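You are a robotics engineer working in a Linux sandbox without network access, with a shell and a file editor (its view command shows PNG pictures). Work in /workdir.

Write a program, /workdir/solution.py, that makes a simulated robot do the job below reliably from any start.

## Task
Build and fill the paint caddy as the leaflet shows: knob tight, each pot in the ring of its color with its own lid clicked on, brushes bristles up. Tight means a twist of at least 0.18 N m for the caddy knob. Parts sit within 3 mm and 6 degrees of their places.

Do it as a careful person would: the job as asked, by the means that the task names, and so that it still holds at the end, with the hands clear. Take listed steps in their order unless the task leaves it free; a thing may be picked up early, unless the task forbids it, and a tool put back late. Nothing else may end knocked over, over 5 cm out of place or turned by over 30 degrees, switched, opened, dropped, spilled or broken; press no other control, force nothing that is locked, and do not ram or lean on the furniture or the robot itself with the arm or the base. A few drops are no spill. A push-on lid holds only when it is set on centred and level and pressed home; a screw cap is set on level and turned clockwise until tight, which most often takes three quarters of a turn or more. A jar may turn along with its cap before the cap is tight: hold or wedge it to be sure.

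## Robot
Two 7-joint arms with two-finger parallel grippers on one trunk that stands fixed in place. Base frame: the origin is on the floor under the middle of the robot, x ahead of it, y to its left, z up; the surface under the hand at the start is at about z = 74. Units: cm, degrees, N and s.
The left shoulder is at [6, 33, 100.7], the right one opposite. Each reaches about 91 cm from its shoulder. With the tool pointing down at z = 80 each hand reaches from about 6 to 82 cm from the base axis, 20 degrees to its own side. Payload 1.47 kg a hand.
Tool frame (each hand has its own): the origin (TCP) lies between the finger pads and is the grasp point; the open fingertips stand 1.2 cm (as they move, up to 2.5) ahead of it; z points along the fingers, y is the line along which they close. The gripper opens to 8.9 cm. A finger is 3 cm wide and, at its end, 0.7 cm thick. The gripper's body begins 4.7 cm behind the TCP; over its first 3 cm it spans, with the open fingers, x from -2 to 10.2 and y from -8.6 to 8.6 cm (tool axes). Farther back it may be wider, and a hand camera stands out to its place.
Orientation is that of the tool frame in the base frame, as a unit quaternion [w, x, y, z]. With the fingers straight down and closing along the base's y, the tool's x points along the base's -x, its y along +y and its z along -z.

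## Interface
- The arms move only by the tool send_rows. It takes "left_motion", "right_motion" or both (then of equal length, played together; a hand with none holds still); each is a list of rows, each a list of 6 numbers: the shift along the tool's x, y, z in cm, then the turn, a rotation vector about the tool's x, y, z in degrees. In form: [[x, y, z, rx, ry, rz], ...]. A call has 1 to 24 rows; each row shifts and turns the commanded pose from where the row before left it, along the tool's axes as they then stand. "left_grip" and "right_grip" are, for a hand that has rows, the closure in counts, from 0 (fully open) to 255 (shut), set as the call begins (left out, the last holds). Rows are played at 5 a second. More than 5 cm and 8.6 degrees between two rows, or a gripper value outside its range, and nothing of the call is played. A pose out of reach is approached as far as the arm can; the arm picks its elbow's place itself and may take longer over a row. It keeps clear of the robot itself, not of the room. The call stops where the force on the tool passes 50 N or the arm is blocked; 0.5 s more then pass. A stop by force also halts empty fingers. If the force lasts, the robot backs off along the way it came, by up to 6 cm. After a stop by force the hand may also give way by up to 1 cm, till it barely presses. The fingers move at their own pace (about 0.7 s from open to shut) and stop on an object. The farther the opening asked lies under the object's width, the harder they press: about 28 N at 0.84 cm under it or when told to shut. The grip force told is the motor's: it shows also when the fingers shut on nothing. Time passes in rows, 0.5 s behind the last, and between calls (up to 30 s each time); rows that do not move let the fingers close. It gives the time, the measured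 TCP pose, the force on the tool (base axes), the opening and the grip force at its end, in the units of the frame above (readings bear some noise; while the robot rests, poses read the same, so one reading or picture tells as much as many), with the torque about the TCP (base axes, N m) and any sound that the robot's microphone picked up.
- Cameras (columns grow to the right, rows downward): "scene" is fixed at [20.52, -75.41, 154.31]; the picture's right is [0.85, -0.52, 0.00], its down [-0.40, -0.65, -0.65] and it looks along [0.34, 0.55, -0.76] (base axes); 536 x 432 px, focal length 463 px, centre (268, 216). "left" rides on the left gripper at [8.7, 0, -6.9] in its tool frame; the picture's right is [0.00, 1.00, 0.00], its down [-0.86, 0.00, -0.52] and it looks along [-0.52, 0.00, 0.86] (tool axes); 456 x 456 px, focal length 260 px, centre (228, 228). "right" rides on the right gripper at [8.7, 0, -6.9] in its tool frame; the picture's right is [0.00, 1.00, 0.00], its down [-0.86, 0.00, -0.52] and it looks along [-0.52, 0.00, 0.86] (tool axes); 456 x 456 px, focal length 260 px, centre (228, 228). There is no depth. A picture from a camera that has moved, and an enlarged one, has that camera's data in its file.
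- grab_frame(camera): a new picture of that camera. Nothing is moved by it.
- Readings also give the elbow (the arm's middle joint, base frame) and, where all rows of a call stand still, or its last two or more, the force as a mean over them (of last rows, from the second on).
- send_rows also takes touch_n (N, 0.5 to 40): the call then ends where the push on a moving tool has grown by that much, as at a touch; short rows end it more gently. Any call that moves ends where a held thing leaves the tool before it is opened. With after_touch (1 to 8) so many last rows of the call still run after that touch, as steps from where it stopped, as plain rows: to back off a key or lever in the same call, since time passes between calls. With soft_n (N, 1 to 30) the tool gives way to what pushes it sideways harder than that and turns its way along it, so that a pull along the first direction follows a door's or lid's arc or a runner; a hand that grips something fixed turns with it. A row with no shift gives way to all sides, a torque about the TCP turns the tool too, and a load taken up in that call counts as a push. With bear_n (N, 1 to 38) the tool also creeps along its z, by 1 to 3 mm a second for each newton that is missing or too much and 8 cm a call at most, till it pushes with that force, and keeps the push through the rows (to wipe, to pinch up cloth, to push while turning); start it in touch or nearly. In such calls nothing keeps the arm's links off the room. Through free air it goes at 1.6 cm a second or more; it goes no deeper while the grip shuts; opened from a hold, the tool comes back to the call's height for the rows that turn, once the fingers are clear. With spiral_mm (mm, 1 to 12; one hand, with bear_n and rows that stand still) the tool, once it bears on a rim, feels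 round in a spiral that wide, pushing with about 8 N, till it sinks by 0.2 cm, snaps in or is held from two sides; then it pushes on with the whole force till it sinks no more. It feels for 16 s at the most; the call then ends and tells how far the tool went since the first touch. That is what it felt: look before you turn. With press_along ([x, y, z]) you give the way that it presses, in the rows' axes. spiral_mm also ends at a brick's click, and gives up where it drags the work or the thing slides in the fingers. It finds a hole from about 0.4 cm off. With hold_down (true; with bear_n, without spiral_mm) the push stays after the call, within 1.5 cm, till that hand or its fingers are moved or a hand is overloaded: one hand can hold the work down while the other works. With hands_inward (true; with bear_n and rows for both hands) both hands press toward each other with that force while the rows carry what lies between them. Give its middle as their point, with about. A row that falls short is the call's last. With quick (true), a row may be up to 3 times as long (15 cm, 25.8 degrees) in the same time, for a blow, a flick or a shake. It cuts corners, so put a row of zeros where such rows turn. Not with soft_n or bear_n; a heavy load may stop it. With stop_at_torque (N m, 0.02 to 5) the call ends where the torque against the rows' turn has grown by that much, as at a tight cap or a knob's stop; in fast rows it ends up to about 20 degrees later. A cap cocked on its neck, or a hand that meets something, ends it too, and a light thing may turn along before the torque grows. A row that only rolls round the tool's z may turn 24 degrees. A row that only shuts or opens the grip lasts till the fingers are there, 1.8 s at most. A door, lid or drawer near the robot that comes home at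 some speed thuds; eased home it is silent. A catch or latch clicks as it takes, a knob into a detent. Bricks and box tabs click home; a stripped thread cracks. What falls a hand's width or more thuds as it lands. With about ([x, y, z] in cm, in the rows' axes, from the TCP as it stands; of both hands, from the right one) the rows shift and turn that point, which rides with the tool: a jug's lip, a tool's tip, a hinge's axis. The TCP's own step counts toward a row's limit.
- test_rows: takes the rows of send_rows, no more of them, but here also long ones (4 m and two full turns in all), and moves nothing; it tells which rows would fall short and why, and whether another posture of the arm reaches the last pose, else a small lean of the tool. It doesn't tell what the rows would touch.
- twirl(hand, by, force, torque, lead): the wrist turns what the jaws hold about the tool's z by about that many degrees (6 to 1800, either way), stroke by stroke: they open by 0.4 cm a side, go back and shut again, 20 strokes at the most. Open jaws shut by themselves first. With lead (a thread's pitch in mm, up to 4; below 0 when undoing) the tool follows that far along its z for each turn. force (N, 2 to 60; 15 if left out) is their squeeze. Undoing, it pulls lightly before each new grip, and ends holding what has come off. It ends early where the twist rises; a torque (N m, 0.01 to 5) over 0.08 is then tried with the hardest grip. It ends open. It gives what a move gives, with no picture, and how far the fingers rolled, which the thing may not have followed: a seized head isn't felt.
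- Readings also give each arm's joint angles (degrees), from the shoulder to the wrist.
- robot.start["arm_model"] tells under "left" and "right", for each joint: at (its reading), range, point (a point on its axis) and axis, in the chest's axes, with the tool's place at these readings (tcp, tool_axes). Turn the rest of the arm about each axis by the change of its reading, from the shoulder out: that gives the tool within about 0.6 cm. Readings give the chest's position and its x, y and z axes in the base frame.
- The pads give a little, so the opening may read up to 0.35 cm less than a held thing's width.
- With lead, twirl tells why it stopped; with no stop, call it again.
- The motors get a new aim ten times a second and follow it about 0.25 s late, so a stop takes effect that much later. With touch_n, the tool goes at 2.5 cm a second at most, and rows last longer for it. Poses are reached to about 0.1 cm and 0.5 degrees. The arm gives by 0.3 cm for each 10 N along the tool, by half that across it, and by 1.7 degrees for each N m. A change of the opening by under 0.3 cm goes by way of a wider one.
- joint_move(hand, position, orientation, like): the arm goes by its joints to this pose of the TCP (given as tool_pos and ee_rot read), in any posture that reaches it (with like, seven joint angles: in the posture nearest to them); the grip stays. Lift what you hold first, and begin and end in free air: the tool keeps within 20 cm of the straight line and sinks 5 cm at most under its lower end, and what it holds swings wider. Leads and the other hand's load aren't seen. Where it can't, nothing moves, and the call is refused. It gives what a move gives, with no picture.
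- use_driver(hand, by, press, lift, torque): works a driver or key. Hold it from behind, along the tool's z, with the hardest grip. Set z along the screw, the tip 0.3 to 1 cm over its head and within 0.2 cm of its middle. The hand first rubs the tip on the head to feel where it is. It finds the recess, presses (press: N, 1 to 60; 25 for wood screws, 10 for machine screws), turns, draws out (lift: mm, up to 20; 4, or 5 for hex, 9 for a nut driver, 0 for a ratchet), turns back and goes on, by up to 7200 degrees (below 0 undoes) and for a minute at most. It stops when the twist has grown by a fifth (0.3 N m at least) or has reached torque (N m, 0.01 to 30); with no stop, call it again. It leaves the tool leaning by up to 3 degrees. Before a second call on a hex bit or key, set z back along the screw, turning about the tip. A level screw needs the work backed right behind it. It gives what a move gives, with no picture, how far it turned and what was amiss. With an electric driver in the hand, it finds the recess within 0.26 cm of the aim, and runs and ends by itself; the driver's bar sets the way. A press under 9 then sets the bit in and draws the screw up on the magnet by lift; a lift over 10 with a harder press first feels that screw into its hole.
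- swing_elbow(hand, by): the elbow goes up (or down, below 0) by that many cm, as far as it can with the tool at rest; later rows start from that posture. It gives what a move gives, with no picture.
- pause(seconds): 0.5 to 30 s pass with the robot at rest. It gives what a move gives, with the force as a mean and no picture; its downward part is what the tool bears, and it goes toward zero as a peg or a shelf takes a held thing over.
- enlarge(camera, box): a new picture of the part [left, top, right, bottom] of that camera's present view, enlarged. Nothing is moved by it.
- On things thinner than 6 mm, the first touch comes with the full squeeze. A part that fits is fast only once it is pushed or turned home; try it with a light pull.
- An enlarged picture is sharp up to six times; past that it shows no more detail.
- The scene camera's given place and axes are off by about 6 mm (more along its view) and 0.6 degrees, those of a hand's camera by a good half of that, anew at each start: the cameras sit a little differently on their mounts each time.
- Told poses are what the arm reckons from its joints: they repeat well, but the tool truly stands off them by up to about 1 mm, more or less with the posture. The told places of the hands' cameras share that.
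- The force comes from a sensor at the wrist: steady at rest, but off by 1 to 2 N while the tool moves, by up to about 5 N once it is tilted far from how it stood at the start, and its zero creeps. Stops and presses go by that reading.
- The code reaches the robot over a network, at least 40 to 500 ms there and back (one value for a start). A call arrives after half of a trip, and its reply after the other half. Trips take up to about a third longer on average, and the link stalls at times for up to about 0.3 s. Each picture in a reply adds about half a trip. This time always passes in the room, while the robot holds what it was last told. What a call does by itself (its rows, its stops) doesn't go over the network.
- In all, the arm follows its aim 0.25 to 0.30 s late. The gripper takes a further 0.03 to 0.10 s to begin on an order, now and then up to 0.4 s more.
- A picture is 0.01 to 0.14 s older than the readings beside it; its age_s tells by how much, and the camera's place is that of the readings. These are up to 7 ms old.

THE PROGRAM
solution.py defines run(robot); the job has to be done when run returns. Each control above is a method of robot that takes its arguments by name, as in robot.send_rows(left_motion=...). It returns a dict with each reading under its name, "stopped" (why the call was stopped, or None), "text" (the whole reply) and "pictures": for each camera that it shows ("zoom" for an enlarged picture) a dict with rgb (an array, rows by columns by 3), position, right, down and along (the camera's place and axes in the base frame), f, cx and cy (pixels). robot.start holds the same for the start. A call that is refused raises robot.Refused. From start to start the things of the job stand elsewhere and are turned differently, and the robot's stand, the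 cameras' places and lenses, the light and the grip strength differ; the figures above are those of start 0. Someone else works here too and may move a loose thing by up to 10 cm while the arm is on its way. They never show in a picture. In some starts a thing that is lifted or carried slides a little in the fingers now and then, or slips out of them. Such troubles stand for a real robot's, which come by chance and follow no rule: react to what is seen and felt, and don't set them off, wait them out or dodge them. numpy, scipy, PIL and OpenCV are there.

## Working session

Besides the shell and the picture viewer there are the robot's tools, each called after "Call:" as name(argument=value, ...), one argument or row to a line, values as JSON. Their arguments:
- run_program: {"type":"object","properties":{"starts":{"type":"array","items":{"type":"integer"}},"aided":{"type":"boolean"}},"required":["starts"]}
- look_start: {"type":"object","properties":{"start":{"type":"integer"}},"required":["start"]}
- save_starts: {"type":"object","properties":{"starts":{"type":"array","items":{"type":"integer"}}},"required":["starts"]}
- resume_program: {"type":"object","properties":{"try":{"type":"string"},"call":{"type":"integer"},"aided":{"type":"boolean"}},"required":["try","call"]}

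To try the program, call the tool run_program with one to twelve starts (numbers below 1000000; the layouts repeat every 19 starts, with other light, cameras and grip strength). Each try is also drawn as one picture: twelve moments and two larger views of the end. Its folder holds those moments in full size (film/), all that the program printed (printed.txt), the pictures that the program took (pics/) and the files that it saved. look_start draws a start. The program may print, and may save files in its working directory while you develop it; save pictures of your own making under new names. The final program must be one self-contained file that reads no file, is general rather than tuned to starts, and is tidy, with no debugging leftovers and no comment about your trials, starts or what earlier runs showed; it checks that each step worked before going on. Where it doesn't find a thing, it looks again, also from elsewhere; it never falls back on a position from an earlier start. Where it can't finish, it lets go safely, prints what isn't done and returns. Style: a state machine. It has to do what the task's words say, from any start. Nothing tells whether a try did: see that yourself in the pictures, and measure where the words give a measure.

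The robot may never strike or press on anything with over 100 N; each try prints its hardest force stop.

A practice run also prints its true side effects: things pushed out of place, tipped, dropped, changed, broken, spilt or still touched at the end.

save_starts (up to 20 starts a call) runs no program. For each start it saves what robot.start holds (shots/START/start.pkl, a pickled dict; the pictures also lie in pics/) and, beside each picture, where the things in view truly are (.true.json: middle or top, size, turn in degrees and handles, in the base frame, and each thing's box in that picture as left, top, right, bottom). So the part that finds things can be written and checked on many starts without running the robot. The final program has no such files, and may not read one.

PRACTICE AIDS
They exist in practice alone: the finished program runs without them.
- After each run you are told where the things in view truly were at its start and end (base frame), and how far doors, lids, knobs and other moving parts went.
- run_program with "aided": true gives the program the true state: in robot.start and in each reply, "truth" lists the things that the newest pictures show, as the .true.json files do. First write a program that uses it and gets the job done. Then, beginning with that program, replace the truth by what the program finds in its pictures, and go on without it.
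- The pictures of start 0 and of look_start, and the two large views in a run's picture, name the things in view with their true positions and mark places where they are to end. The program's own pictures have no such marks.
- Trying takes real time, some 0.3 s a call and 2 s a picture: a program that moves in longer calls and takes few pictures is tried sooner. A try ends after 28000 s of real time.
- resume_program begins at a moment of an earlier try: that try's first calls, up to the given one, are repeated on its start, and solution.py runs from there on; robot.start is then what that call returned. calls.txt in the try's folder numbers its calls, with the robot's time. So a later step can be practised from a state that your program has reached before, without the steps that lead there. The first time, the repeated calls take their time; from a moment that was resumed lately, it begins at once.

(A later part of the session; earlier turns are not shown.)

```bash
cd /workdir; python3 - <<'E'
import json,glob
from PIL import Image
import pickle
for s in range(19):
    t=json.load(open(f'shots/{s}/pics/000_scene.true.json'))['things']
    print(s, '; '.join(f"{x['name']} {x['centre']} {x['yaw']}" for x in t))
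    print('   ', {x['name']:x['size'] for x in t})
    st=pickle.load(open(f'shots/{s}/start.pkl','rb'))
    print('   ', st['left_tool_pos'],st['right_tool_pos'],st['pictures']['scene']['position'],st['pictures']['scene']['f'],st['pictures']['left']['f'],st['pictures']['left']['rgb'].shape,st['chest position'])
ims=[Image.open(f'shots/{s}/pics/000_scene.png') for s in range(19)]
for k in range(0,19,6):
    W=Image.new('RGB',(536*3,432*2))
    for i,im in enumerate(ims[k:k+6]): W.paste(im,(i%3*536,i//3*432))
    W.save(f'/tmp/m{k}.png')
E
python3 -c "
import cv2,scipy,numpy,PIL;print(cv2.__version__,scipy.__version__,numpy.__version__,PIL.__version__)"
```

```text
0 caddy base [60.5, -6.3, 81.0] -77.0; red paint pot [79.0, 26.1, 75.9] 150.0; orange paint pot [42.5, 34.7, 75.9] -114.0; yellow paint pot [36.9, -5.7, 75.9] -161.0; green paint pot [61.3, 15.1, 75.9] 85.0; blue paint pot [47.0, 10.6, 75.9] -38.0; purple paint pot [40.4, 24.6, 75.9] 172.0; spacer tube [43.2, 1.9, 76.6] 76.0; brush holder [69.5, 32.1, 74.9] 26.0; carrying grip [49.9, 19.0, 76.0] 149.0; chubby brush [67.8, -25.9, 83.1] 94.0; chubby brush [68.2, -31.4, 83.1] 164.0; chubby brush [68.6, -36.9, 83.1] -126.0; chubby brush [69.0, -42.3, 83.1] -56.0; red pot lid [56.9, -47.5, 74.6] -115.0; orange pot lid [42.0, -25.3, 74.6] -164.0
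    {'caddy base': [20.4, 20.4, 14.0], 'red paint pot': [3.6, 3.6, 3.8], 'orange paint pot': [3.6, 3.6, 3.8], 'yellow paint pot': [3.6, 3.6, 3.8], 'green paint pot': [3.6, 3.6, 3.8], 'blue paint pot': [3.6, 3.6, 3.8], 'purple paint pot': [3.6, 3.6, 3.8], 'spacer tube': [2.3, 2.2, 5.2], 'brush holder': [6.8, 6.8, 1.8], 'carrying grip': [2.7, 2.6, 4.0], 'chubby brush': [1.3, 1.3, 17.1], 'red pot lid': [4.1, 4.1, 1.2], 'orange pot lid': [4.1, 4.1, 1.2]}
    [42.74, 17.79, 103.79] [43.75, -14.87, 99.52] [ 20.52 -75.41 154.31] 462.6 259.8 (456, 456, 3) [0.01, -0.01, 100.69]
1 caddy base [62.0, -2.0, 81.0] -90.0; red paint pot [51.6, 33.0, 75.9] 59.0; orange paint pot [49.0, 25.0, 75.9] 117.0; yellow paint pot [65.0, 45.2, 75.9] 62.0; green paint pot [64.5, 28.9, 75.9] 97.0; blue paint pot [73.0, 24.7, 75.9] 160.0; purple paint pot [46.4, 8.2, 75.9] 66.0; spacer tube [43.5, -6.7, 76.6] 17.0; brush holder [61.4, 15.0, 74.9] -31.0; carrying grip [49.9, 18.6, 76.0] 4.0; chubby brush [64.3, -19.1, 83.1] 97.0; chubby brush [65.0, -24.6, 83.1] 167.0; chubby brush [65.7, -30.0, 83.1] -123.0; chubby brush [66.4, -35.5, 83.1] -53.0; red pot lid [55.1, -21.4, 74.6] -41.0; orange pot lid [72.6, -46.2, 74.6] 64.0
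    {'caddy base': [20.4, 20.4, 14.0], 'red paint pot': [3.6, 3.6, 3.8], 'orange paint pot': [3.6, 3.6, 3.8], 'yellow paint pot': [3.6, 3.6, 3.8], 'green paint pot': [3.6, 3.6, 3.8], 'blue paint pot': [3.6, 3.6, 3.8], 'purple paint pot': [3.6, 3.6, 3.8], 'spacer tube': [2.3, 2.2, 5.2], 'brush holder': [6.8, 6.8, 1.8], 'carrying grip': [2.7, 2.6, 4.0], 'chubby brush': [1.3, 1.3, 17.1], 'red pot lid': [4.1, 4.1, 1.2], 'orange pot lid': [4.1, 4.1, 1.2]}
    [41.94, 19.59, 101.89] [43.08, -16.89, 103.67] [ 38.32  83.75 144.85] 440.7 259.8 (456, 456, 3) [-0.0, 0.0, 100.7]
2 caddy base [62.0, -12.0, 81.0] -90.0; red paint pot [77.3, 35.8, 75.9] -151.0; orange paint pot [56.1, 6.1, 75.9] -2.0; yellow paint pot [68.9, 10.4, 75.9] 12.0; green paint pot [72.3, 16.7, 75.9] 174.0; blue paint pot [44.0, -2.4, 75.9] 20.0; purple paint pot [66.5, 25.6, 75.9] -67.0; spacer tube [58.9, 22.6, 76.6] -151.0; brush holder [33.2, 21.7, 74.9] 58.0; carrying grip [40.0, 6.1, 76.0] 50.0; chubby brush [70.9, -30.2, 83.1] 95.0; chubby brush [71.3, -35.6, 83.1] 165.0; chubby brush [71.7, -41.1, 83.1] -125.0; chubby brush [72.2, -46.6, 83.1] -55.0; red pot lid [40.9, -50.4, 74.6] 146.0; orange pot lid [50.5, -50.3, 74.6] -15.0
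    {'caddy base': [20.4, 20.4, 14.0], 'red paint pot': [3.6, 3.6, 3.8], 'orange paint pot': [3.6, 3.6, 3.8], 'yellow paint pot': [3.6, 3.6, 3.8], 'green paint pot': [3.6, 3.6, 3.8], 'blue paint pot': [3.6, 3.6, 3.8], 'purple paint pot': [3.6, 3.6, 3.8], 'spacer tube': [2.3, 2.2, 5.2], 'brush holder': [6.8, 6.8, 1.8], 'carrying grip': [2.7, 2.6, 4.0], 'chubby brush': [1.3, 1.3, 17.1], 'red pot lid': [4.1, 4.1, 1.2], 'orange pot lid': [4.1, 4.1, 1.2]}
    [44.86, 11.36, 104.26] [39.15, -24.62, 108.78] [ -4.45 170.11 215.9 ] 593.5 259.8 (456, 456, 3) [0.01, -0.01, 100.72]
3 caddy base [61.4, -12.8, 81.0] -85.0; red paint pot [42.3, 21.7, 75.9] -146.0; orange paint pot [66.3, 13.3, 75.9] 86.0; yellow paint pot [70.6, 26.1, 75.9] 99.0; green paint pot [48.6, 14.4, 75.9] -158.0; blue paint pot [68.2, 1.6, 75.9] 179.0; purple paint pot [53.8, 3.4, 75.9] 6.0; spacer tube [42.7, -12.4, 76.6] 9.0; brush holder [76.5, 11.1, 74.9] -156.0; carrying grip [80.9, 19.1, 76.0] -57.0; chubby brush [71.8, -38.7, 83.1] 84.0; chubby brush [71.2, -44.2, 83.1] 154.0; chubby brush [70.7, -49.7, 83.1] -136.0; chubby brush [70.1, -55.1, 83.1] -66.0; red pot lid [62.8, -40.6, 74.6] -151.0; orange pot lid [39.6, -51.7, 74.6] -154.0
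    {'caddy base': [20.4, 20.4, 14.0], 'red paint pot': [3.6, 3.6, 3.8], 'orange paint pot': [3.6, 3.6, 3.8], 'yellow paint pot': [3.6, 3.6, 3.8], 'green paint pot': [3.6, 3.6, 3.8], 'blue paint pot': [3.6, 3.6, 3.8], 'purple paint pot': [3.6, 3.6, 3.8], 'spacer tube': [2.3, 2.2, 5.2], 'brush holder': [6.8, 6.8, 1.8], 'carrying grip': [2.7, 2.6, 4.0], 'chubby brush': [1.3, 1.3, 17.1], 'red pot lid': [4.1, 4.1, 1.2], 'orange pot lid': [4.1, 4.1, 1.2]}
    [38.43, 7.65, 108.5] [37.71, -26.84, 108.29] [ 43.37  46.21 160.54] 379.7 259.8 (456, 456, 3) [0.01, 0.01, 100.71]
4 caddy base [57.0, 3.0, 81.0] -90.0; red paint pot [54.2, 19.9, 75.9] 28.0; orange paint pot [51.2, 41.2, 75.9] -146.0; yellow paint pot [63.1, 33.9, 75.9] 179.0; green paint pot [33.1, 33.0, 75.9] 127.0; blue paint pot [42.0, 24.5, 75.9] -92.0; purple paint pot [61.4, 26.8, 75.9] -89.0; spacer tube [67.2, 44.1, 76.6] -176.0; brush holder [83.7, 30.4, 74.9] -141.0; carrying grip [42.3, 11.4, 76.0] -141.0; chubby brush [64.7, -16.2, 83.1] 94.0; chubby brush [65.1, -21.7, 83.1] 164.0; chubby brush [65.6, -27.2, 83.1] -126.0; chubby brush [66.0, -32.6, 83.1] -56.0; red pot lid [72.4, -0.5, 74.6] -24.0; orange pot lid [74.7, -30.9, 74.6] 48.0
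    {'caddy base': [20.4, 20.4, 14.0], 'red paint pot': [3.6, 3.6, 3.8], 'orange paint pot': [3.6, 3.6, 3.8], 'yellow paint pot': [3.6, 3.6, 3.8], 'green paint pot': [3.6, 3.6, 3.8], 'blue paint pot': [3.6, 3.6, 3.8], 'purple paint pot': [3.6, 3.6, 3.8], 'spacer tube': [2.3, 2.2, 5.2], 'brush holder': [6.8, 6.8, 1.8], 'carrying grip': [2.7, 2.6, 4.0], 'chubby brush': [1.3, 1.3, 17.1], 'red pot lid': [4.1, 4.1, 1.2], 'orange pot lid': [4.1, 4.1, 1.2]}
    [44.56, 23.74, 105.26] [44.73, -11.87, 103.63] [ 31.98  56.62 169.79] 409.6 259.8 (456, 456, 3) [-0.02, -0.01, 100.71]
5 caddy base [62.2, 0.8, 81.0] 5.0; red paint pot [61.8, 20.8, 75.9] -101.0; orange paint pot [38.4, 12.4, 75.9] -64.0; yellow paint pot [68.0, 16.2, 75.9] 14.0; green paint pot [53.6, 16.4, 75.9] 175.0; blue paint pot [29.8, 16.7, 75.9] -178.0; purple paint pot [61.7, 27.1, 75.9] 123.0; spacer tube [76.9, 34.4, 76.6] -90.0; brush holder [58.1, 43.3, 74.9] -80.0; carrying grip [45.4, 5.7, 76.0] -118.0; chubby brush [65.2, -18.1, 83.1] 92.0; chubby brush [65.5, -23.6, 83.1] 162.0; chubby brush [65.7, -29.1, 83.1] -128.0; chubby brush [65.9, -34.6, 83.1] -58.0; red pot lid [53.2, -15.3, 74.6] 92.0; orange pot lid [54.6, -22.3, 74.6] -169.0
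    {'caddy base': [20.4, 20.4, 14.0], 'red paint pot': [3.6, 3.6, 3.8], 'orange paint pot': [3.6, 3.6, 3.8], 'yellow paint pot': [3.6, 3.6, 3.8], 'green paint pot': [3.6, 3.6, 3.8], 'blue paint pot': [3.6, 3.6, 3.8], 'purple paint pot': [3.6, 3.6, 3.8], 'spacer tube': [2.3, 2.2, 5.2], 'brush holder': [6.8, 6.8, 1.8], 'carrying grip': [2.7, 2.6, 4.0], 'chubby brush': [1.3, 1.3, 17.1], 'red pot lid': [4.1, 4.1, 1.2], 'orange pot lid': [4.1, 4.1, 1.2]}
    [40.95, 21.57, 109.72] [37.84, -10.11, 109.53] [  -7.18 -103.48  160.64] 593.5 259.8 (456, 456, 3) [-0.02, 0.03, 100.69]
6 caddy base [60.2, -11.1, 81.0] -82.0; red paint pot [53.9, 5.4, 75.9] -41.0; orange paint pot [79.2, 18.0, 75.9] 134.0; yellow paint pot [51.6, 28.3, 75.9] -7.0; green paint pot [48.3, 13.4, 75.9] -76.0; blue paint pot [64.6, 31.3, 75.9] 88.0; purple paint pot [40.0, 25.8, 75.9] 157.0; spacer tube [39.7, -13.2, 76.6] 113.0; brush holder [39.2, 11.7, 74.9] -147.0; carrying grip [57.2, 24.6, 76.0] 87.0; chubby brush [64.0, -27.4, 83.1] 88.0; chubby brush [63.8, -32.9, 83.1] 158.0; chubby brush [63.6, -38.4, 83.1] -132.0; chubby brush [63.4, -43.9, 83.1] -62.0; red pot lid [42.4, -24.3, 74.6] -77.0; orange pot lid [75.6, -43.5, 74.6] -59.0
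    {'caddy base': [20.4, 20.4, 14.0], 'red paint pot': [3.6, 3.6, 3.8], 'orange paint pot': [3.6, 3.6, 3.8], 'yellow paint pot': [3.6, 3.6, 3.8], 'green paint pot': [3.6, 3.6, 3.8], 'blue paint pot': [3.6, 3.6, 3.8], 'purple paint pot': [3.6, 3.6, 3.8], 'spacer tube': [2.3, 2.2, 5.2], 'brush holder': [6.8, 6.8, 1.8], 'carrying grip': [2.7, 2.6, 4.0], 'chubby brush': [1.3, 1.3, 17.1], 'red pot lid': [4.1, 4.1, 1.2], 'orange pot lid': [4.1, 4.1, 1.2]}
    [48.47, 9.61, 103.13] [41.41, -26.44, 102.71] [   3.22 -101.21  224.66] 593.5 259.8 (456, 456, 3) [-0.0, -0.0, 100.69]
7 caddy base [60.8, 1.7, 81.0] -87.0; red paint pot [63.4, 51.9, 75.9] -102.0; orange paint pot [44.9, 36.7, 75.9] -150.0; yellow paint pot [51.8, 43.3, 75.9] -127.0; green paint pot [59.7, 24.0, 75.9] -17.0; blue paint pot [44.1, 6.7, 75.9] -36.0; purple paint pot [40.3, 18.5, 75.9] -151.0; spacer tube [49.2, 26.1, 76.6] 81.0; brush holder [71.3, 19.0, 74.9] -106.0; carrying grip [67.7, 27.6, 76.0] -51.0; chubby brush [63.3, -17.0, 83.1] 91.0; chubby brush [63.4, -22.5, 83.1] 161.0; chubby brush [63.5, -28.0, 83.1] -129.0; chubby brush [63.6, -33.5, 83.1] -59.0; red pot lid [41.2, -31.9, 74.6] 29.0; orange pot lid [79.3, -35.1, 74.6] -54.0
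    {'caddy base': [20.4, 20.4, 14.0], 'red paint pot': [3.6, 3.6, 3.8], 'orange paint pot': [3.6, 3.6, 3.8], 'yellow paint pot': [3.6, 3.6, 3.8], 'green paint pot': [3.6, 3.6, 3.8], 'blue paint pot': [3.6, 3.6, 3.8], 'purple paint pot': [3.6, 3.6, 3.8], 'spacer tube': [2.3, 2.2, 5.2], 'brush holder': [6.8, 6.8, 1.8], 'carrying grip': [2.7, 2.6, 4.0], 'chubby brush': [1.3, 1.3, 17.1], 'red pot lid': [4.1, 4.1, 1.2], 'orange pot lid': [4.1, 4.1, 1.2]}
    [36.05, 15.35, 108.9] [45.14, -10.15, 103.48] [  6.03 -93.46 225.48] 593.5 259.8 (456, 456, 3) [-0.0, 0.01, 100.68]
8 caddy base [62.0, 3.0, 81.0] -90.0; red paint pot [70.7, 36.4, 75.9] 163.0; orange paint pot [58.2, 29.0, 75.9] -101.0; yellow paint pot [60.9, 18.2, 75.9] -129.0; green paint pot [73.5, 47.1, 75.9] -121.0; blue paint pot [57.8, 35.5, 75.9] -39.0; purple paint pot [41.2, 26.7, 75.9] -143.0; spacer tube [35.3, 34.4, 76.6] 74.0; brush holder [51.7, 44.8, 74.9] 21.0; carrying grip [71.5, 29.1, 76.0] 49.0; chubby brush [68.8, -14.2, 83.1] 91.0; chubby brush [68.8, -19.7, 83.1] 161.0; chubby brush [68.9, -25.2, 83.1] -129.0; chubby brush [68.9, -30.7, 83.1] -59.0; red pot lid [54.7, -22.5, 74.6] 55.0; orange pot lid [42.6, -11.6, 74.6] -172.0
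    {'caddy base': [20.4, 20.4, 14.0], 'red paint pot': [3.6, 3.6, 3.8], 'orange paint pot': [3.6, 3.6, 3.8], 'yellow paint pot': [3.6, 3.6, 3.8], 'green paint pot': [3.6, 3.6, 3.8], 'blue paint pot': [3.6, 3.6, 3.8], 'purple paint pot': [3.6, 3.6, 3.8], 'spacer tube': [2.3, 2.2, 5.2], 'brush holder': [6.8, 6.8, 1.8], 'carrying grip': [2.7, 2.6, 4.0], 'chubby brush': [1.3, 1.3, 17.1], 'red pot lid': [4.1, 4.1, 1.2], 'orange pot lid': [4.1, 4.1, 1.2]}
    [38.87, 25.19, 108.89] [45.32, -9.21, 104.22] [ 41.65  73.19 154.2 ] 375.4 259.8 (456, 456, 3) [-0.0, -0.01, 100.69]
9 caddy base [57.0, -7.0, 81.0] -90.0; red paint pot [59.4, 17.5, 75.9] 140.0; orange paint pot [78.5, 19.5, 75.9] 4.0; yellow paint pot [61.2, 8.0, 75.9] -115.0; green paint pot [80.2, 31.7, 75.9] -142.0; blue paint pot [34.4, 6.8, 75.9] 167.0; purple paint pot [37.1, 22.7, 75.9] -89.0; spacer tube [73.3, 4.4, 76.6] 73.0; brush holder [68.5, 32.1, 74.9] -101.0; carrying grip [48.8, 31.6, 76.0] 29.0; chubby brush [58.3, -25.3, 83.1] 102.0; chubby brush [59.4, -30.7, 83.1] 172.0; chubby brush [60.5, -36.1, 83.1] -118.0; chubby brush [61.7, -41.5, 83.1] -48.0; red pot lid [46.9, -43.0, 74.6] -157.0; orange pot lid [48.2, -26.3, 74.6] -135.0
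    {'caddy base': [20.4, 20.4, 14.0], 'red paint pot': [3.6, 3.6, 3.8], 'orange paint pot': [3.6, 3.6, 3.8], 'yellow paint pot': [3.6, 3.6, 3.8], 'green paint pot': [3.6, 3.6, 3.8], 'blue paint pot': [3.6, 3.6, 3.8], 'purple paint pot': [3.6, 3.6, 3.8], 'spacer tube': [2.3, 2.2, 5.2], 'brush holder': [6.8, 6.8, 1.8], 'carrying grip': [2.7, 2.6, 4.0], 'chubby brush': [1.3, 1.3, 17.1], 'red pot lid': [4.1, 4.1, 1.2], 'orange pot lid': [4.1, 4.1, 1.2]}
    [41.13, 21.16, 102.23] [37.11, -12.35, 107.5] [ 20.85 -91.07 140.86] 505.6 259.8 (456, 456, 3) [-0.0, 0.01, 100.68]
10 caddy base [58.4, -7.9, 81.0] -93.0; red paint pot [45.0, 7.6, 75.9] -34.0; orange paint pot [38.2, 2.5, 75.9] -138.0; yellow paint pot [63.9, 10.1, 75.9] 67.0; green paint pot [67.1, 28.4, 75.9] -55.0; blue paint pot [53.0, 27.1, 75.9] 122.0; purple paint pot [59.6, 35.0, 75.9] -59.0; spacer tube [40.1, 16.9, 76.6] 69.0; brush holder [62.1, 20.8, 74.9] 178.0; carrying grip [40.2, 36.6, 76.0] 56.0; chubby brush [62.1, -25.6, 83.1] 95.0; chubby brush [62.5, -31.1, 83.1] 165.0; chubby brush [63.0, -36.6, 83.1] -125.0; chubby brush [63.4, -42.1, 83.1] -55.0; red pot lid [36.2, -31.3, 74.6] -105.0; orange pot lid [71.2, -26.3, 74.6] -60.0
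    {'caddy base': [20.4, 20.4, 14.0], 'red paint pot': [3.6, 3.6, 3.8], 'orange paint pot': [3.6, 3.6, 3.8], 'yellow paint pot': [3.6, 3.6, 3.8], 'green paint pot': [3.6, 3.6, 3.8], 'blue paint pot': [3.6, 3.6, 3.8], 'purple paint pot': [3.6, 3.6, 3.8], 'spacer tube': [2.3, 2.2, 5.2], 'brush holder': [6.8, 6.8, 1.8], 'carrying grip': [2.7, 2.6, 4.0], 'chubby brush': [1.3, 1.3, 17.1], 'red pot lid': [4.1, 4.1, 1.2], 'orange pot lid': [4.1, 4.1, 1.2]}
    [44.45, 12.96, 102.74] [36.13, -15.02, 108.73] [ 29.57  93.34 175.6 ] 553.4 259.8 (456, 456, 3) [0.03, 0.0, 100.7]
11 caddy base [61.6, 0.9, 81.0] -91.0; red paint pot [75.9, 6.8, 75.9] -23.0; orange paint pot [75.3, 18.6, 75.9] 122.0; yellow paint pot [66.4, 35.0, 75.9] 57.0; green paint pot [86.7, 25.9, 75.9] 67.0; blue paint pot [37.8, 0.3, 75.9] 47.0; purple paint pot [43.4, 21.1, 75.9] -51.0; spacer tube [44.6, 1.6, 76.6] 158.0; brush holder [58.6, 25.2, 74.9] -168.0; carrying grip [77.4, -8.7, 76.0] -135.0; chubby brush [70.0, -19.7, 83.1] 90.0; chubby brush [70.0, -25.3, 83.1] 160.0; chubby brush [70.0, -30.8, 83.1] -130.0; chubby brush [70.0, -36.3, 83.1] -60.0; red pot lid [66.4, -44.3, 74.6] -130.0; orange pot lid [74.1, -43.4, 74.6] 76.0
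    {'caddy base': [20.4, 20.4, 14.0], 'red paint pot': [3.6, 3.6, 3.8], 'orange paint pot': [3.6, 3.6, 3.8], 'yellow paint pot': [3.6, 3.6, 3.8], 'green paint pot': [3.6, 3.6, 3.8], 'blue paint pot': [3.6, 3.6, 3.8], 'purple paint pot': [3.6, 3.6, 3.8], 'spacer tube': [2.3, 2.2, 5.2], 'brush holder': [6.8, 6.8, 1.8], 'carrying grip': [2.7, 2.6, 4.0], 'chubby brush': [1.3, 1.3, 17.1], 'red pot lid': [4.1, 4.1, 1.2], 'orange pot lid': [4.1, 4.1, 1.2]}
    [40.97, 21.59, 107.71] [44.97, -10.87, 102.41] [ 38.84 -64.1  163.94] 407.6 259.8 (456, 456, 3) [0.01, 0.0, 100.7]
12 caddy base [56.9, -9.2, 81.0] -91.0; red paint pot [47.6, 18.3, 75.9] -129.0; orange paint pot [42.3, 30.5, 75.9] -148.0; yellow paint pot [42.4, -2.1, 75.9] 15.0; green paint pot [55.3, 10.9, 75.9] 82.0; blue paint pot [30.6, 7.2, 75.9] 121.0; purple paint pot [61.5, 15.9, 75.9] 70.0; spacer tube [49.3, 9.9, 76.6] 66.0; brush holder [71.4, 19.7, 74.9] -70.0; carrying grip [69.3, 28.1, 76.0] 58.0; chubby brush [65.6, -24.5, 83.1] 92.0; chubby brush [65.8, -30.0, 83.1] 162.0; chubby brush [65.9, -35.5, 83.1] -128.0; chubby brush [66.1, -41.0, 83.1] -58.0; red pot lid [52.0, -25.0, 74.6] 39.0; orange pot lid [34.0, -32.9, 74.6] 131.0
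    {'caddy base': [20.4, 20.4, 14.0], 'red paint pot': [3.6, 3.6, 3.8], 'orange paint pot': [3.6, 3.6, 3.8], 'yellow paint pot': [3.6, 3.6, 3.8], 'green paint pot': [3.6, 3.6, 3.8], 'blue paint pot': [3.6, 3.6, 3.8], 'purple paint pot': [3.6, 3.6, 3.8], 'spacer tube': [2.3, 2.2, 5.2], 'brush holder': [6.8, 6.8, 1.8], 'carrying grip': [2.7, 2.6, 4.0], 'chubby brush': [1.3, 1.3, 17.1], 'red pot lid': [4.1, 4.1, 1.2], 'orange pot lid': [4.1, 4.1, 1.2]}
    [44.84, 11.59, 101.77] [43.85, -26.96, 109.66] [ 22.11 -73.79 143.26] 495.1 259.8 (456, 456, 3) [-0.0, -0.01, 100.69]
13 caddy base [55.3, -10.2, 81.0] -89.0; red paint pot [70.1, 4.6, 75.9] -67.0; orange paint pot [55.4, 22.2, 75.9] 51.0; yellow paint pot [57.7, 36.2, 75.9] 49.0; green paint pot [80.1, 28.3, 75.9] 128.0; blue paint pot [54.0, 5.0, 75.9] -78.0; purple paint pot [55.2, 13.8, 75.9] -150.0; spacer tube [66.9, 21.4, 76.6] 174.0; brush holder [38.2, 16.3, 74.9] -68.0; carrying grip [40.7, 29.4, 76.0] -90.0; chubby brush [66.0, -28.4, 83.1] 91.0; chubby brush [66.1, -33.9, 83.1] 161.0; chubby brush [66.3, -39.4, 83.1] -129.0; chubby brush [66.4, -44.9, 83.1] -59.0; red pot lid [46.1, -50.1, 74.6] -157.0; orange pot lid [50.2, -41.8, 74.6] 39.0
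    {'caddy base': [20.4, 20.4, 14.0], 'red paint pot': [3.6, 3.6, 3.8], 'orange paint pot': [3.6, 3.6, 3.8], 'yellow paint pot': [3.6, 3.6, 3.8], 'green paint pot': [3.6, 3.6, 3.8], 'blue paint pot': [3.6, 3.6, 3.8], 'purple paint pot': [3.6, 3.6, 3.8], 'spacer tube': [2.3, 2.2, 5.2], 'brush holder': [6.8, 6.8, 1.8], 'carrying grip': [2.7, 2.6, 4.0], 'chubby brush': [1.3, 1.3, 17.1], 'red pot lid': [4.1, 4.1, 1.2], 'orange pot lid': [4.1, 4.1, 1.2]}
    [43.15, 16.87, 103.46] [39.25, -24.57, 104.83] [  31.99 -106.    171.84] 556.4 259.8 (456, 456, 3) [0.01, 0.0, 100.69]
14 caddy base [63.7, -3.1, 81.0] 79.0; red paint pot [76.2, 24.9, 75.9] 48.0; orange paint pot [48.0, -20.2, 75.9] 123.0; yellow paint pot [46.5, 14.0, 75.9] 173.0; green paint pot [54.5, 44.6, 75.9] 7.0; blue paint pot [56.3, 34.0, 75.9] -147.0; purple paint pot [70.7, 37.4, 75.9] -84.0; spacer tube [77.5, 12.8, 76.6] 167.0; brush holder [65.9, 22.2, 74.9] -110.0; carrying grip [66.3, 30.6, 76.0] 28.0; chubby brush [69.9, -24.4, 83.1] 80.0; chubby brush [68.9, -29.8, 83.1] 150.0; chubby brush [67.9, -35.3, 83.1] -140.0; chubby brush [66.9, -40.7, 83.1] -70.0; red pot lid [49.4, -39.9, 74.6] 151.0; orange pot lid [52.0, -29.6, 74.6] -52.0
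    {'caddy base': [20.4, 20.4, 14.0], 'red paint pot': [3.6, 3.6, 3.8], 'orange paint pot': [3.6, 3.6, 3.8], 'yellow paint pot': [3.6, 3.6, 3.8], 'green paint pot': [3.6, 3.6, 3.8], 'blue paint pot': [3.6, 3.6, 3.8], 'purple paint pot': [3.6, 3.6, 3.8], 'spacer tube': [2.3, 2.2, 5.2], 'brush holder': [6.8, 6.8, 1.8], 'carrying grip': [2.7, 2.6, 4.0], 'chubby brush': [1.3, 1.3, 17.1], 'red pot lid': [4.1, 4.1, 1.2], 'orange pot lid': [4.1, 4.1, 1.2]}
    [40.04, 23.2, 105.75] [36.78, -13.42, 109.21] [   6.19 -101.19  155.18] 593.5 259.8 (456, 456, 3) [-0.0, -0.01, 100.69]
15 caddy base [67.3, -6.7, 81.0] -89.0; red paint pot [60.4, 19.4, 75.9] -113.0; orange paint pot [51.5, 3.5, 75.9] 154.0; yellow paint pot [89.5, 18.2, 75.9] 24.0; green paint pot [48.4, 30.1, 75.9] 119.0; blue paint pot [75.3, 20.1, 75.9] 73.0; purple paint pot [45.3, 13.1, 75.9] -54.0; spacer tube [83.4, -10.7, 76.6] 41.0; brush holder [73.2, 37.8, 74.9] 71.0; carrying grip [68.6, 7.7, 76.0] 119.0; chubby brush [70.3, -24.4, 83.1] 106.0; chubby brush [71.8, -29.7, 83.1] 176.0; chubby brush [73.3, -35.0, 83.1] -114.0; chubby brush [74.8, -40.3, 83.1] -44.0; red pot lid [43.4, -31.4, 74.6] -1.0; orange pot lid [84.4, -37.0, 74.6] 103.0
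    {'caddy base': [20.4, 20.4, 14.0], 'red paint pot': [3.6, 3.6, 3.8], 'orange paint pot': [3.6, 3.6, 3.8], 'yellow paint pot': [3.6, 3.6, 3.8], 'green paint pot': [3.6, 3.6, 3.8], 'blue paint pot': [3.6, 3.6, 3.8], 'purple paint pot': [3.6, 3.6, 3.8], 'spacer tube': [2.3, 2.2, 5.2], 'brush holder': [6.8, 6.8, 1.8], 'carrying grip': [2.7, 2.6, 4.0], 'chubby brush': [1.3, 1.3, 17.1], 'red pot lid': [4.1, 4.1, 1.2], 'orange pot lid': [4.1, 4.1, 1.2]}
    [41.36, 20.91, 104.96] [42.84, -17.5, 101.35] [ 39.92  55.26 174.32] 421.4 259.8 (456, 456, 3) [-0.02, 0.01, 100.7]
16 caddy base [57.3, 4.0, 81.0] -93.0; red paint pot [80.5, 32.4, 75.9] 79.0; orange paint pot [36.7, 30.3, 75.9] -171.0; yellow paint pot [34.8, -4.2, 75.9] -150.0; green paint pot [43.4, 45.9, 75.9] 44.0; blue paint pot [56.5, 48.6, 75.9] 62.0; purple paint pot [43.2, 31.3, 75.9] -99.0; spacer tube [72.7, 4.9, 76.6] 170.0; brush holder [64.5, 25.9, 74.9] 153.0; carrying grip [56.7, 41.3, 76.0] 36.0; chubby brush [61.7, -15.8, 83.1] 88.0; chubby brush [61.5, -21.3, 83.1] 158.0; chubby brush [61.4, -26.8, 83.1] -132.0; chubby brush [61.2, -32.3, 83.1] -62.0; red pot lid [44.8, -27.9, 74.6] -176.0; orange pot lid [42.0, -3.8, 74.6] 179.0
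    {'caddy base': [20.4, 20.4, 14.0], 'red paint pot': [3.6, 3.6, 3.8], 'orange paint pot': [3.6, 3.6, 3.8], 'yellow paint pot': [3.6, 3.6, 3.8], 'green paint pot': [3.6, 3.6, 3.8], 'blue paint pot': [3.6, 3.6, 3.8], 'purple paint pot': [3.6, 3.6, 3.8], 'spacer tube': [2.3, 2.2, 5.2], 'brush holder': [6.8, 6.8, 1.8], 'carrying grip': [2.7, 2.6, 4.0], 'chubby brush': [1.3, 1.3, 17.1], 'red pot lid': [4.1, 4.1, 1.2], 'orange pot lid': [4.1, 4.1, 1.2]}
    [40.36, 22.68, 106.09] [45.37, -9.04, 104.31] [ 31.31 -72.13 146.5 ] 532.5 259.8 (456, 456, 3) [-0.01, -0.01, 100.69]
17 caddy base [66.3, -11.3, 81.0] 0.0; red paint pot [60.4, 7.1, 75.9] 142.0; orange paint pot [79.2, 28.7, 75.9] 83.0; yellow paint pot [78.9, 4.8, 75.9] 156.0; green paint pot [45.0, 5.6, 75.9] 49.0; blue paint pot [68.1, 12.6, 75.9] 99.0; purple paint pot [53.8, 23.6, 75.9] -98.0; spacer tube [54.7, 5.5, 76.6] 61.0; brush holder [66.7, 23.0, 74.9] 13.0; carrying grip [39.1, 15.8, 76.0] -68.0; chubby brush [66.7, -35.5, 83.1] 98.0; chubby brush [67.4, -40.9, 83.1] 168.0; chubby brush [68.1, -46.4, 83.1] -122.0; chubby brush [68.9, -51.8, 83.1] -52.0; red pot lid [34.0, -27.5, 74.6] -111.0; orange pot lid [53.6, -34.3, 74.6] -3.0
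    {'caddy base': [20.4, 20.4, 14.0], 'red paint pot': [3.6, 3.6, 3.8], 'orange paint pot': [3.6, 3.6, 3.8], 'yellow paint pot': [3.6, 3.6, 3.8], 'green paint pot': [3.6, 3.6, 3.8], 'blue paint pot': [3.6, 3.6, 3.8], 'purple paint pot': [3.6, 3.6, 3.8], 'spacer tube': [2.3, 2.2, 5.2], 'brush holder': [6.8, 6.8, 1.8], 'carrying grip': [2.7, 2.6, 4.0], 'chubby brush': [1.3, 1.3, 17.1], 'red pot lid': [4.1, 4.1, 1.2], 'orange pot lid': [4.1, 4.1, 1.2]}
    [44.12, 13.98, 101.48] [41.39, -20.73, 102.82] [ 34.77 -88.86 139.47] 491.4 259.8 (456, 456, 3) [0.0, -0.0, 100.7]
18 caddy base [59.1, 2.5, 81.0] -91.0; red paint pot [67.7, 52.1, 75.9] 24.0; orange paint pot [81.1, 25.8, 75.9] -164.0; yellow paint pot [41.0, 16.1, 75.9] 132.0; green paint pot [67.7, 19.2, 75.9] 92.0; blue paint pot [61.9, 34.1, 75.9] -1.0; purple paint pot [38.0, 43.4, 75.9] -43.0; spacer tube [59.5, 19.0, 76.6] -176.0; brush holder [38.6, 0.6, 74.9] 81.0; carrying grip [46.2, 22.6, 76.0] 130.0; chubby brush [63.8, -15.7, 83.1] 73.0; chubby brush [62.2, -21.0, 83.1] 143.0; chubby brush [60.6, -26.2, 83.1] -147.0; chubby brush [59.0, -31.5, 83.1] -77.0; red pot lid [51.5, -30.7, 74.6] -103.0; orange pot lid [37.5, -11.5, 74.6] 56.0
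    {'caddy base': [20.4, 20.4, 14.0], 'red paint pot': [3.6, 3.6, 3.8], 'orange paint pot': [3.6, 3.6, 3.8], 'yellow paint pot': [3.6, 3.6, 3.8], 'green paint pot': [3.6, 3.6, 3.8], 'blue paint pot': [3.6, 3.6, 3.8], 'purple paint pot': [3.6, 3.6, 3.8], 'spacer tube': [2.3, 2.2, 5.2], 'brush holder': [6.8, 6.8, 1.8], 'carrying grip': [2.7, 2.6, 4.0], 'chubby brush': [1.3, 1.3, 17.1], 'red pot lid': [4.1, 4.1, 1.2], 'orange pot lid': [4.1, 4.1, 1.2]}
    [36.17, 15.05, 108.41] [43.43, -15.88, 103.1] [ 25.03  81.84 140.46] 421.5 259.8 (456, 456, 3) [-0.0, 0.01, 100.69]
4.12.0 1.16.1 2.3.5 12.3.0
```

View /tmp/m0.png

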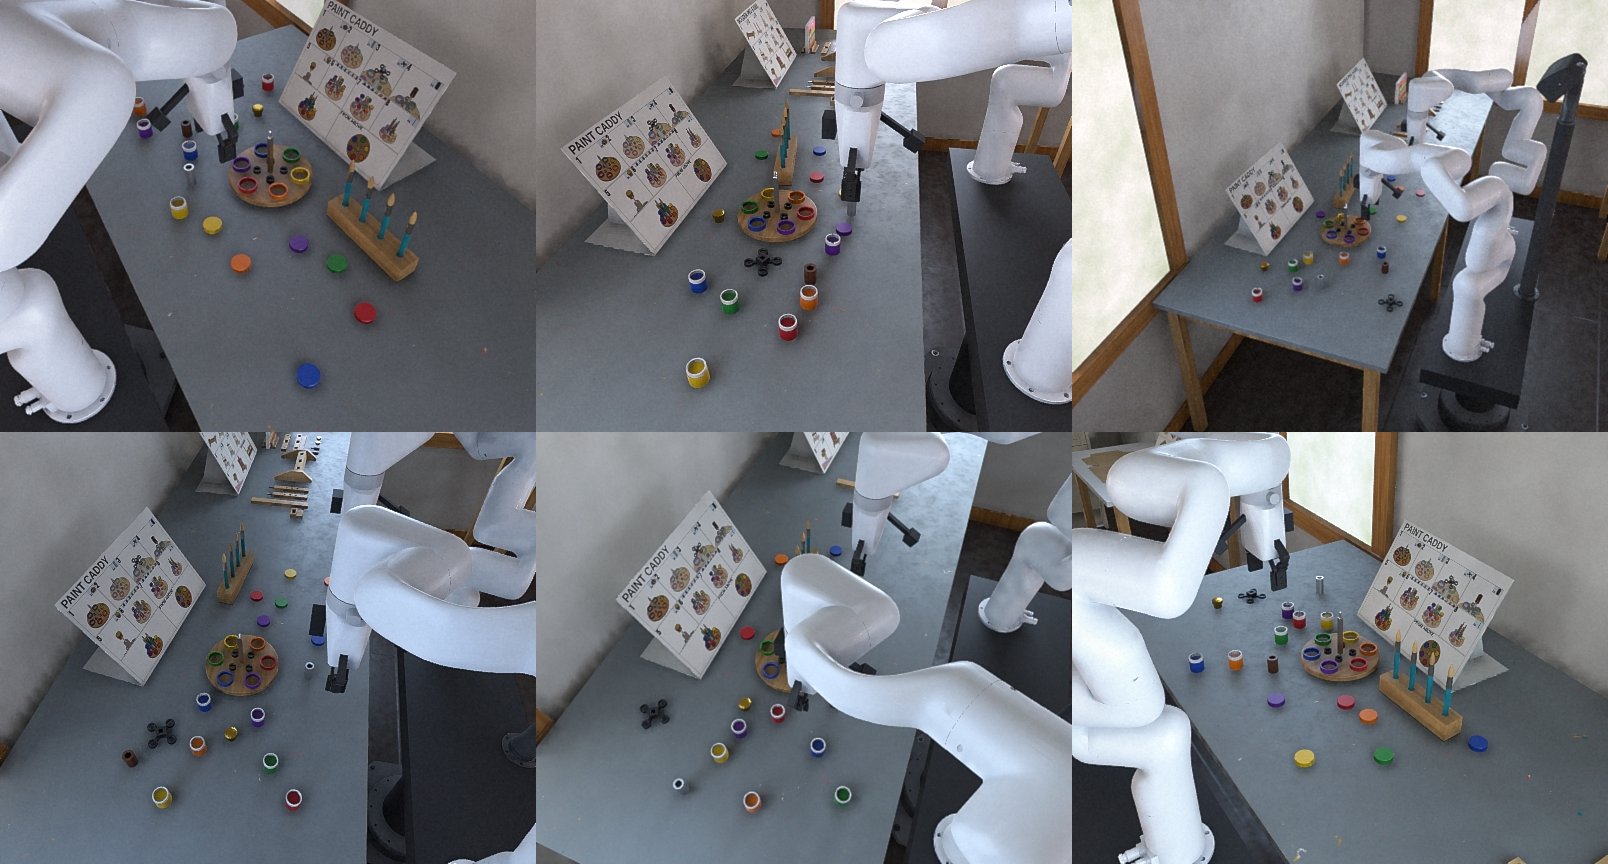

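View /tmp/m6.png

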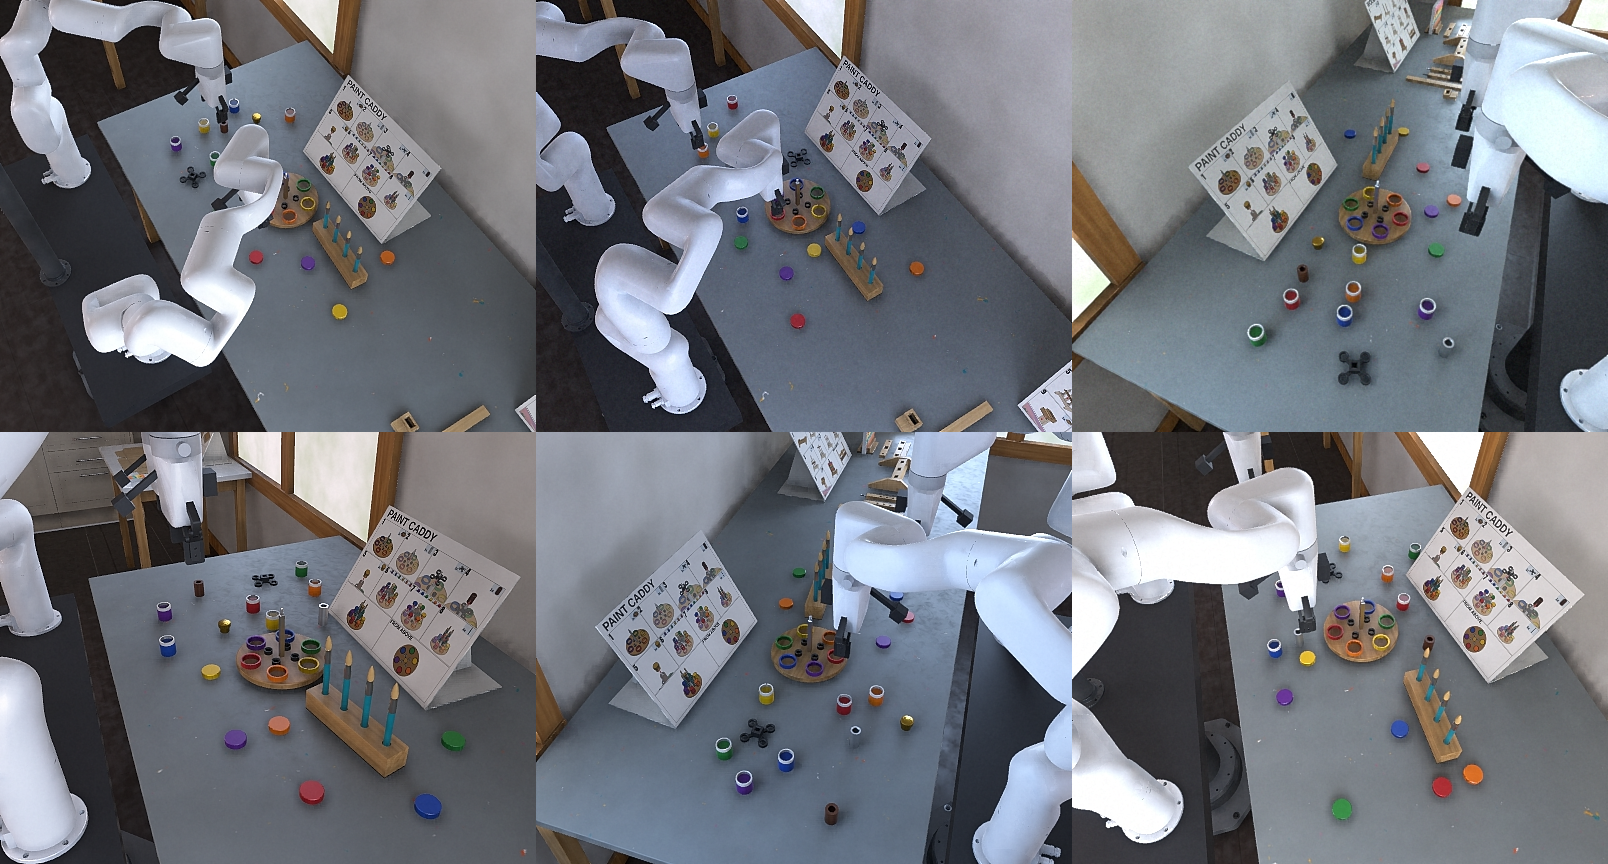

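View /tmp/m12.png

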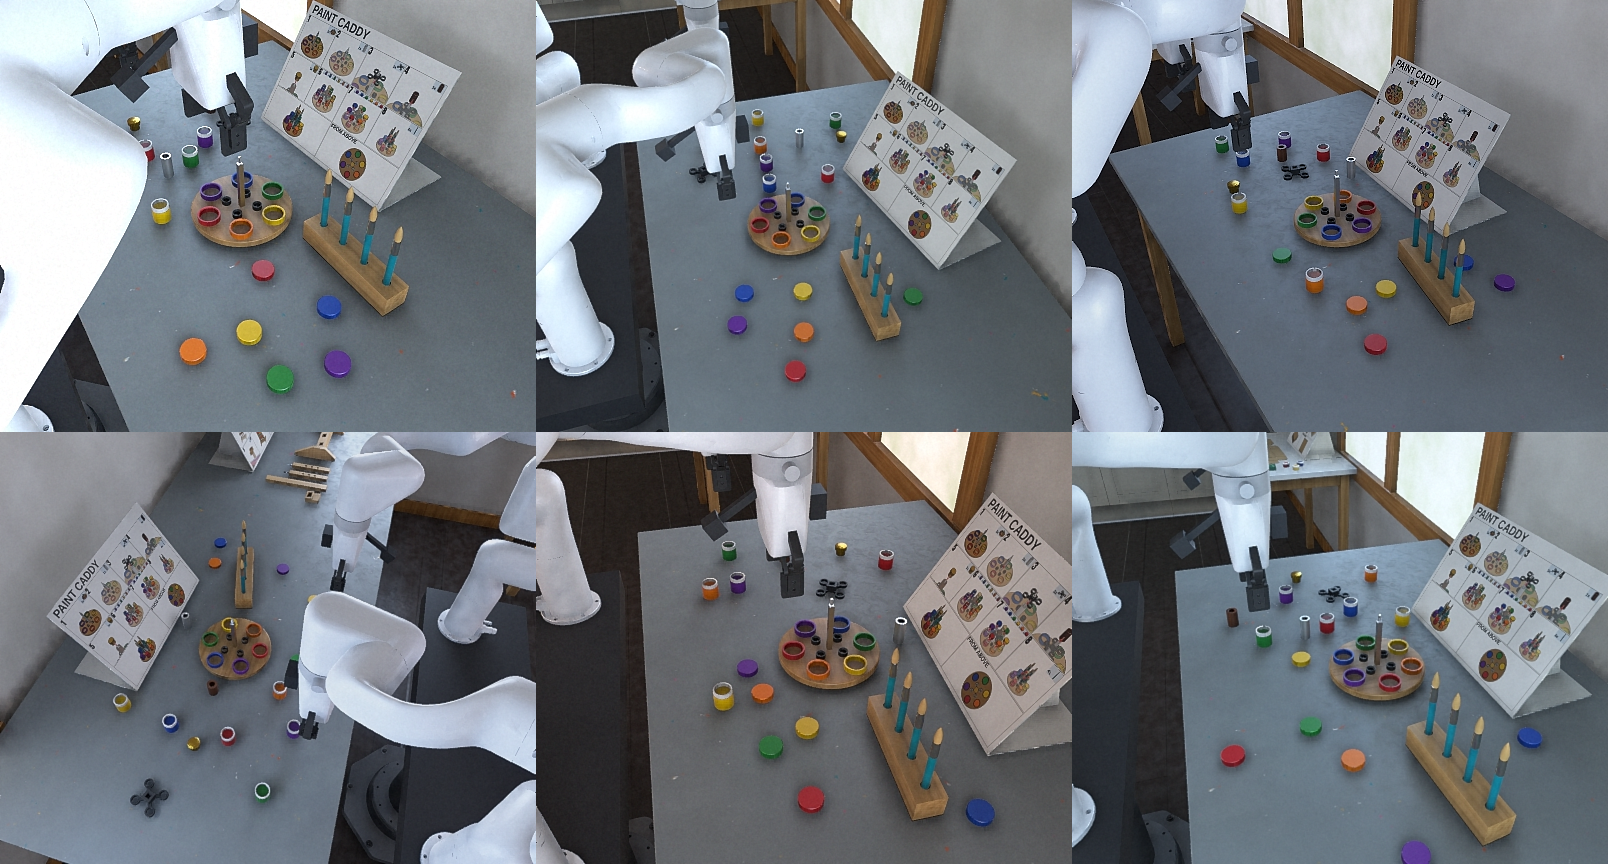

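```bash
cd /workdir; cat > solution.py <<'E'
import numpy as np
from PIL import Image
def run(robot):
    print(robot.start.get('truth'))
    boxes={'all':[255,0,470,215],'a':[280,10,360,90],'b':[335,35,415,115],'c':[385,60,465,140],'d':[262,65,342,145],'e':[300,75,380,155],'f':[350,95,430,175],'g':[310,115,390,195],
           'caddy':[185,145,295,255],'brush':[290,160,430,320],'parts':[115,105,225,225]}
    for k,b in boxes.items():
        r=robot.enlarge(camera='scene',box=b)
        p=r['pictures']['zoom']
        print(k,p['rgb'].shape,p['f'],p['cx'],p['cy'],r['time_s'])
        Image.fromarray(p['rgb']).save(f'z_{k}.png')
    print(r['text'])
    print(r.get('truth'))
    print(r.keys())
E
```

```text
(no output)
```

Call:
run_program(
  starts=[12],
  aided=true,
)

```text
start 12: the program crashed; ended at 0 s after 1 calls; force stops 0; side effects: none; picture: runs/002_start12/film.png
truly, at the start (base frame, cm): caddy base middle [56.9, -9.2, 81.0], turned -91.0 degrees; red paint pot middle [47.6, 18.3, 75.9], turned -129.0 degrees; orange paint pot middle [42.3, 30.5, 75.9], turned -148.0 degrees; yellow paint pot middle [42.4, -2.1, 75.9], turned 15.0 degrees; green paint pot middle [55.3, 10.9, 75.9], turned 82.0 degrees; blue paint pot middle [30.6, 7.2, 75.9], turned 121.0 degrees; purple paint pot middle [61.5, 15.9, 75.9], turned 70.0 degrees; spacer tube middle [49.3, 9.9, 76.6], turned 66.0 degrees; brush holder middle [71.4, 19.7, 74.9], turned -70.0 degrees; carrying grip middle [69.3, 28.1, 76.0], turned 58.0 degrees; chubby brush middle [65.6, -24.5, 83.1], turned 92.0 degrees; chubby brush middle [65.8, -30.0, 83.1], turned 162.0 degrees; chubby brush middle [65.9, -35.5, 83.1], turned -128.0 degrees; chubby brush middle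 [66.1, -41.0, 83.1], turned -58.0 degrees; red pot lid middle [52.0, -25.0, 74.6], turned 39.0 degrees; orange pot lid middle [34.0, -32.9, 74.6], turned 131.0 degrees
truly, at the end (base frame, cm): caddy base middle [56.9, -9.2, 81.0], turned -91.0 degrees; red paint pot middle [47.6, 18.3, 75.9], turned -129.0 degrees; orange paint pot middle [42.3, 30.5, 75.9], turned -148.0 degrees; yellow paint pot middle [42.4, -2.1, 75.9], turned 15.0 degrees; green paint pot middle [55.3, 10.9, 75.9], turned 82.0 degrees; blue paint pot middle [30.6, 7.2, 75.9], turned 121.0 degrees; purple paint pot middle [61.5, 15.9, 75.9], turned 70.0 degrees; spacer tube middle [49.3, 9.9, 76.6], turned 66.0 degrees; brush holder middle [71.4, 19.7, 74.9], turned -70.0 degrees; carrying grip middle [69.3, 28.1, 76.0], turned 58.0 degrees; chubby brush middle [65.6, -24.5, 83.1], turned 92.0 degrees; chubby brush middle [65.8, -30.0, 83.1], turned 162.0 degrees; chubby brush middle [65.9, -35.5, 83.1], turned -128.0 degrees; chubby brush middle [66.1, -41.0, 83.1], turned -58.0 degrees; red pot lid middle [52.0, -25.0, 74.6], turned 39.0 degrees; orange pot lid middle [34.0, -32.9, 74.6], turned 131.0 degrees
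 0, 'foot_top_z': [74.0, 88.0]}, {'name': 'red paint pot', 'centre': [47.6, 18.3, 75.9], 'size': [3.6, 3.6, 3.8], 'yaw': -129.0, 'tilt': 0, 'foot_top_z': [74.0, 77.8]}, {'name': 'orange paint pot', 'centre': [42.3, 30.5, 75.9], 'size': [3.6, 3.6, 3.8], 'yaw': -148.0, 'tilt': 0, 'foot_top_z': [74.0, 77.8]}, {'name': 'yellow paint pot', 'centre': [42.4, -2.1, 75.9], 'size': [3.6, 3.6, 3.8], 'yaw': 15.0, 'tilt': 0, 'foot_top_z': [74.0, 77.8]}, {'name': 'green paint pot', 'centre': [55.3, 10.9, 75.9], 'size': [3.6, 3.6, 3.8], 'yaw': 82.0, 'tilt': 0, 'foot_top_z': [74.0, 77.8]}, {'name': 'blue paint pot', 'centre': [30.6, 7.2, 75.9], 'size': [3.6, 3.6, 3.8], 'yaw': 121.0, 'tilt': 0, 'foot_top_z': [74.0, 77.8]}, {'name': 'purple paint pot', 'centre': [61.5, 15.9, 75.9], 'size': [3.6, 3.6, 3.8], 'yaw': 70.0, 'tilt': 0, 'foot_top_z': [74.0, 77.8]}, {'name': 'spacer tube', 'centre': [49.3, 9.9, 76.6], 'size': [2.3, 2.2, 5.2], 'yaw': 66.0, 'tilt': 0, 'foot_top_z': [74.0, 79.2]}, {'name': 'brush holder', 'centre': [71.4, 19.7, 74.9], 'size': [6.8, 6.8, 1.8], 'yaw': -70.0, 'tilt': 0, 'foot_top_z': [74.0, 75.8]}, {'name': 'carrying grip', 'centre': [69.3, 28.1, 76.0], 'size': [2.7, 2.6, 4.0], 'yaw': 58.0, 'tilt': 0, 'foot_top_z': [74.0, 78.0]}, {'name': 'chubby brush', 'centre': [65.6, -24.5, 83.1], 'size': [1.3, 1.3, 17.1], 'yaw': 92.0, 'tilt': 0, 'foot_top_z': [74.6, 91.7]}, {'name': 'chubby brush', 'centre': [65.8, -30.0, 83.1], 'size': [1.3, 1.3, 17.1], 'yaw': 162.0, 'tilt': 0, 'foot_top_z': [74.6, 91.7]}, {'name': 'chubby brush', 'centre': [65.9, -35.5, 83.1], 'size': [1.3, 1.3, 17.1], 'yaw': -128.0, 'tilt': 0, 'foot_top_z': [74.6, 91.7]}, {'name': 'chubby brush', 'centre': [66.1, -41.0, 83.1], 'size': [1.3, 1.3, 17.1], 'yaw': -58.0, 'tilt': 0, 'foot_top_z': [74.6, 91.7]}, {'name':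 'red pot lid', 'centre': [52.0, -25.0, 74.6], 'size': [4.1, 4.1, 1.2], 'yaw': 39.0, 'tilt': 0, 'foot_top_z': [74.0, 75.1]}, {'name': 'orange pot lid', 'centre': [34.0, -32.9, 74.6], 'size': [4.1, 4.1, 1.2], 'yaw': 131.0, 'tilt': 0, 'foot_top_z': [74.0, 75.1]}]
Traceback (most recent call last):
  File "solution.py", line 10, in run
    print(k,p['rgb'].shape,p['f'],p['cx'],p['cy'],r['time_s'])
                                                  ~^^^^^^^^^^
KeyError: 'time_s'
```

```bash
cd /workdir; sed -i "s/,r\['time_s'\])/)/; s/print(robot.start.get('truth'))/pass/" solution.py; ls -R runs/002_start12
```

```text
runs/002_start12:
calls.txt
film
film.png
pics
printed.txt
solution.py

runs/002_start12/film:
00_0s.png
01_0s.png
02_0s.png
03_0s.png
04_0s.png
05_0s.png
06_0s.png
07_0s.png
08_0s.png
09_0s.png
10_0s.png
11_0s.png

runs/002_start12/pics:
000_left.json
000_left.png
000_right.json
000_right.png
000_scene.json
000_scene.png
001_zoom.json
001_zoom.png
```

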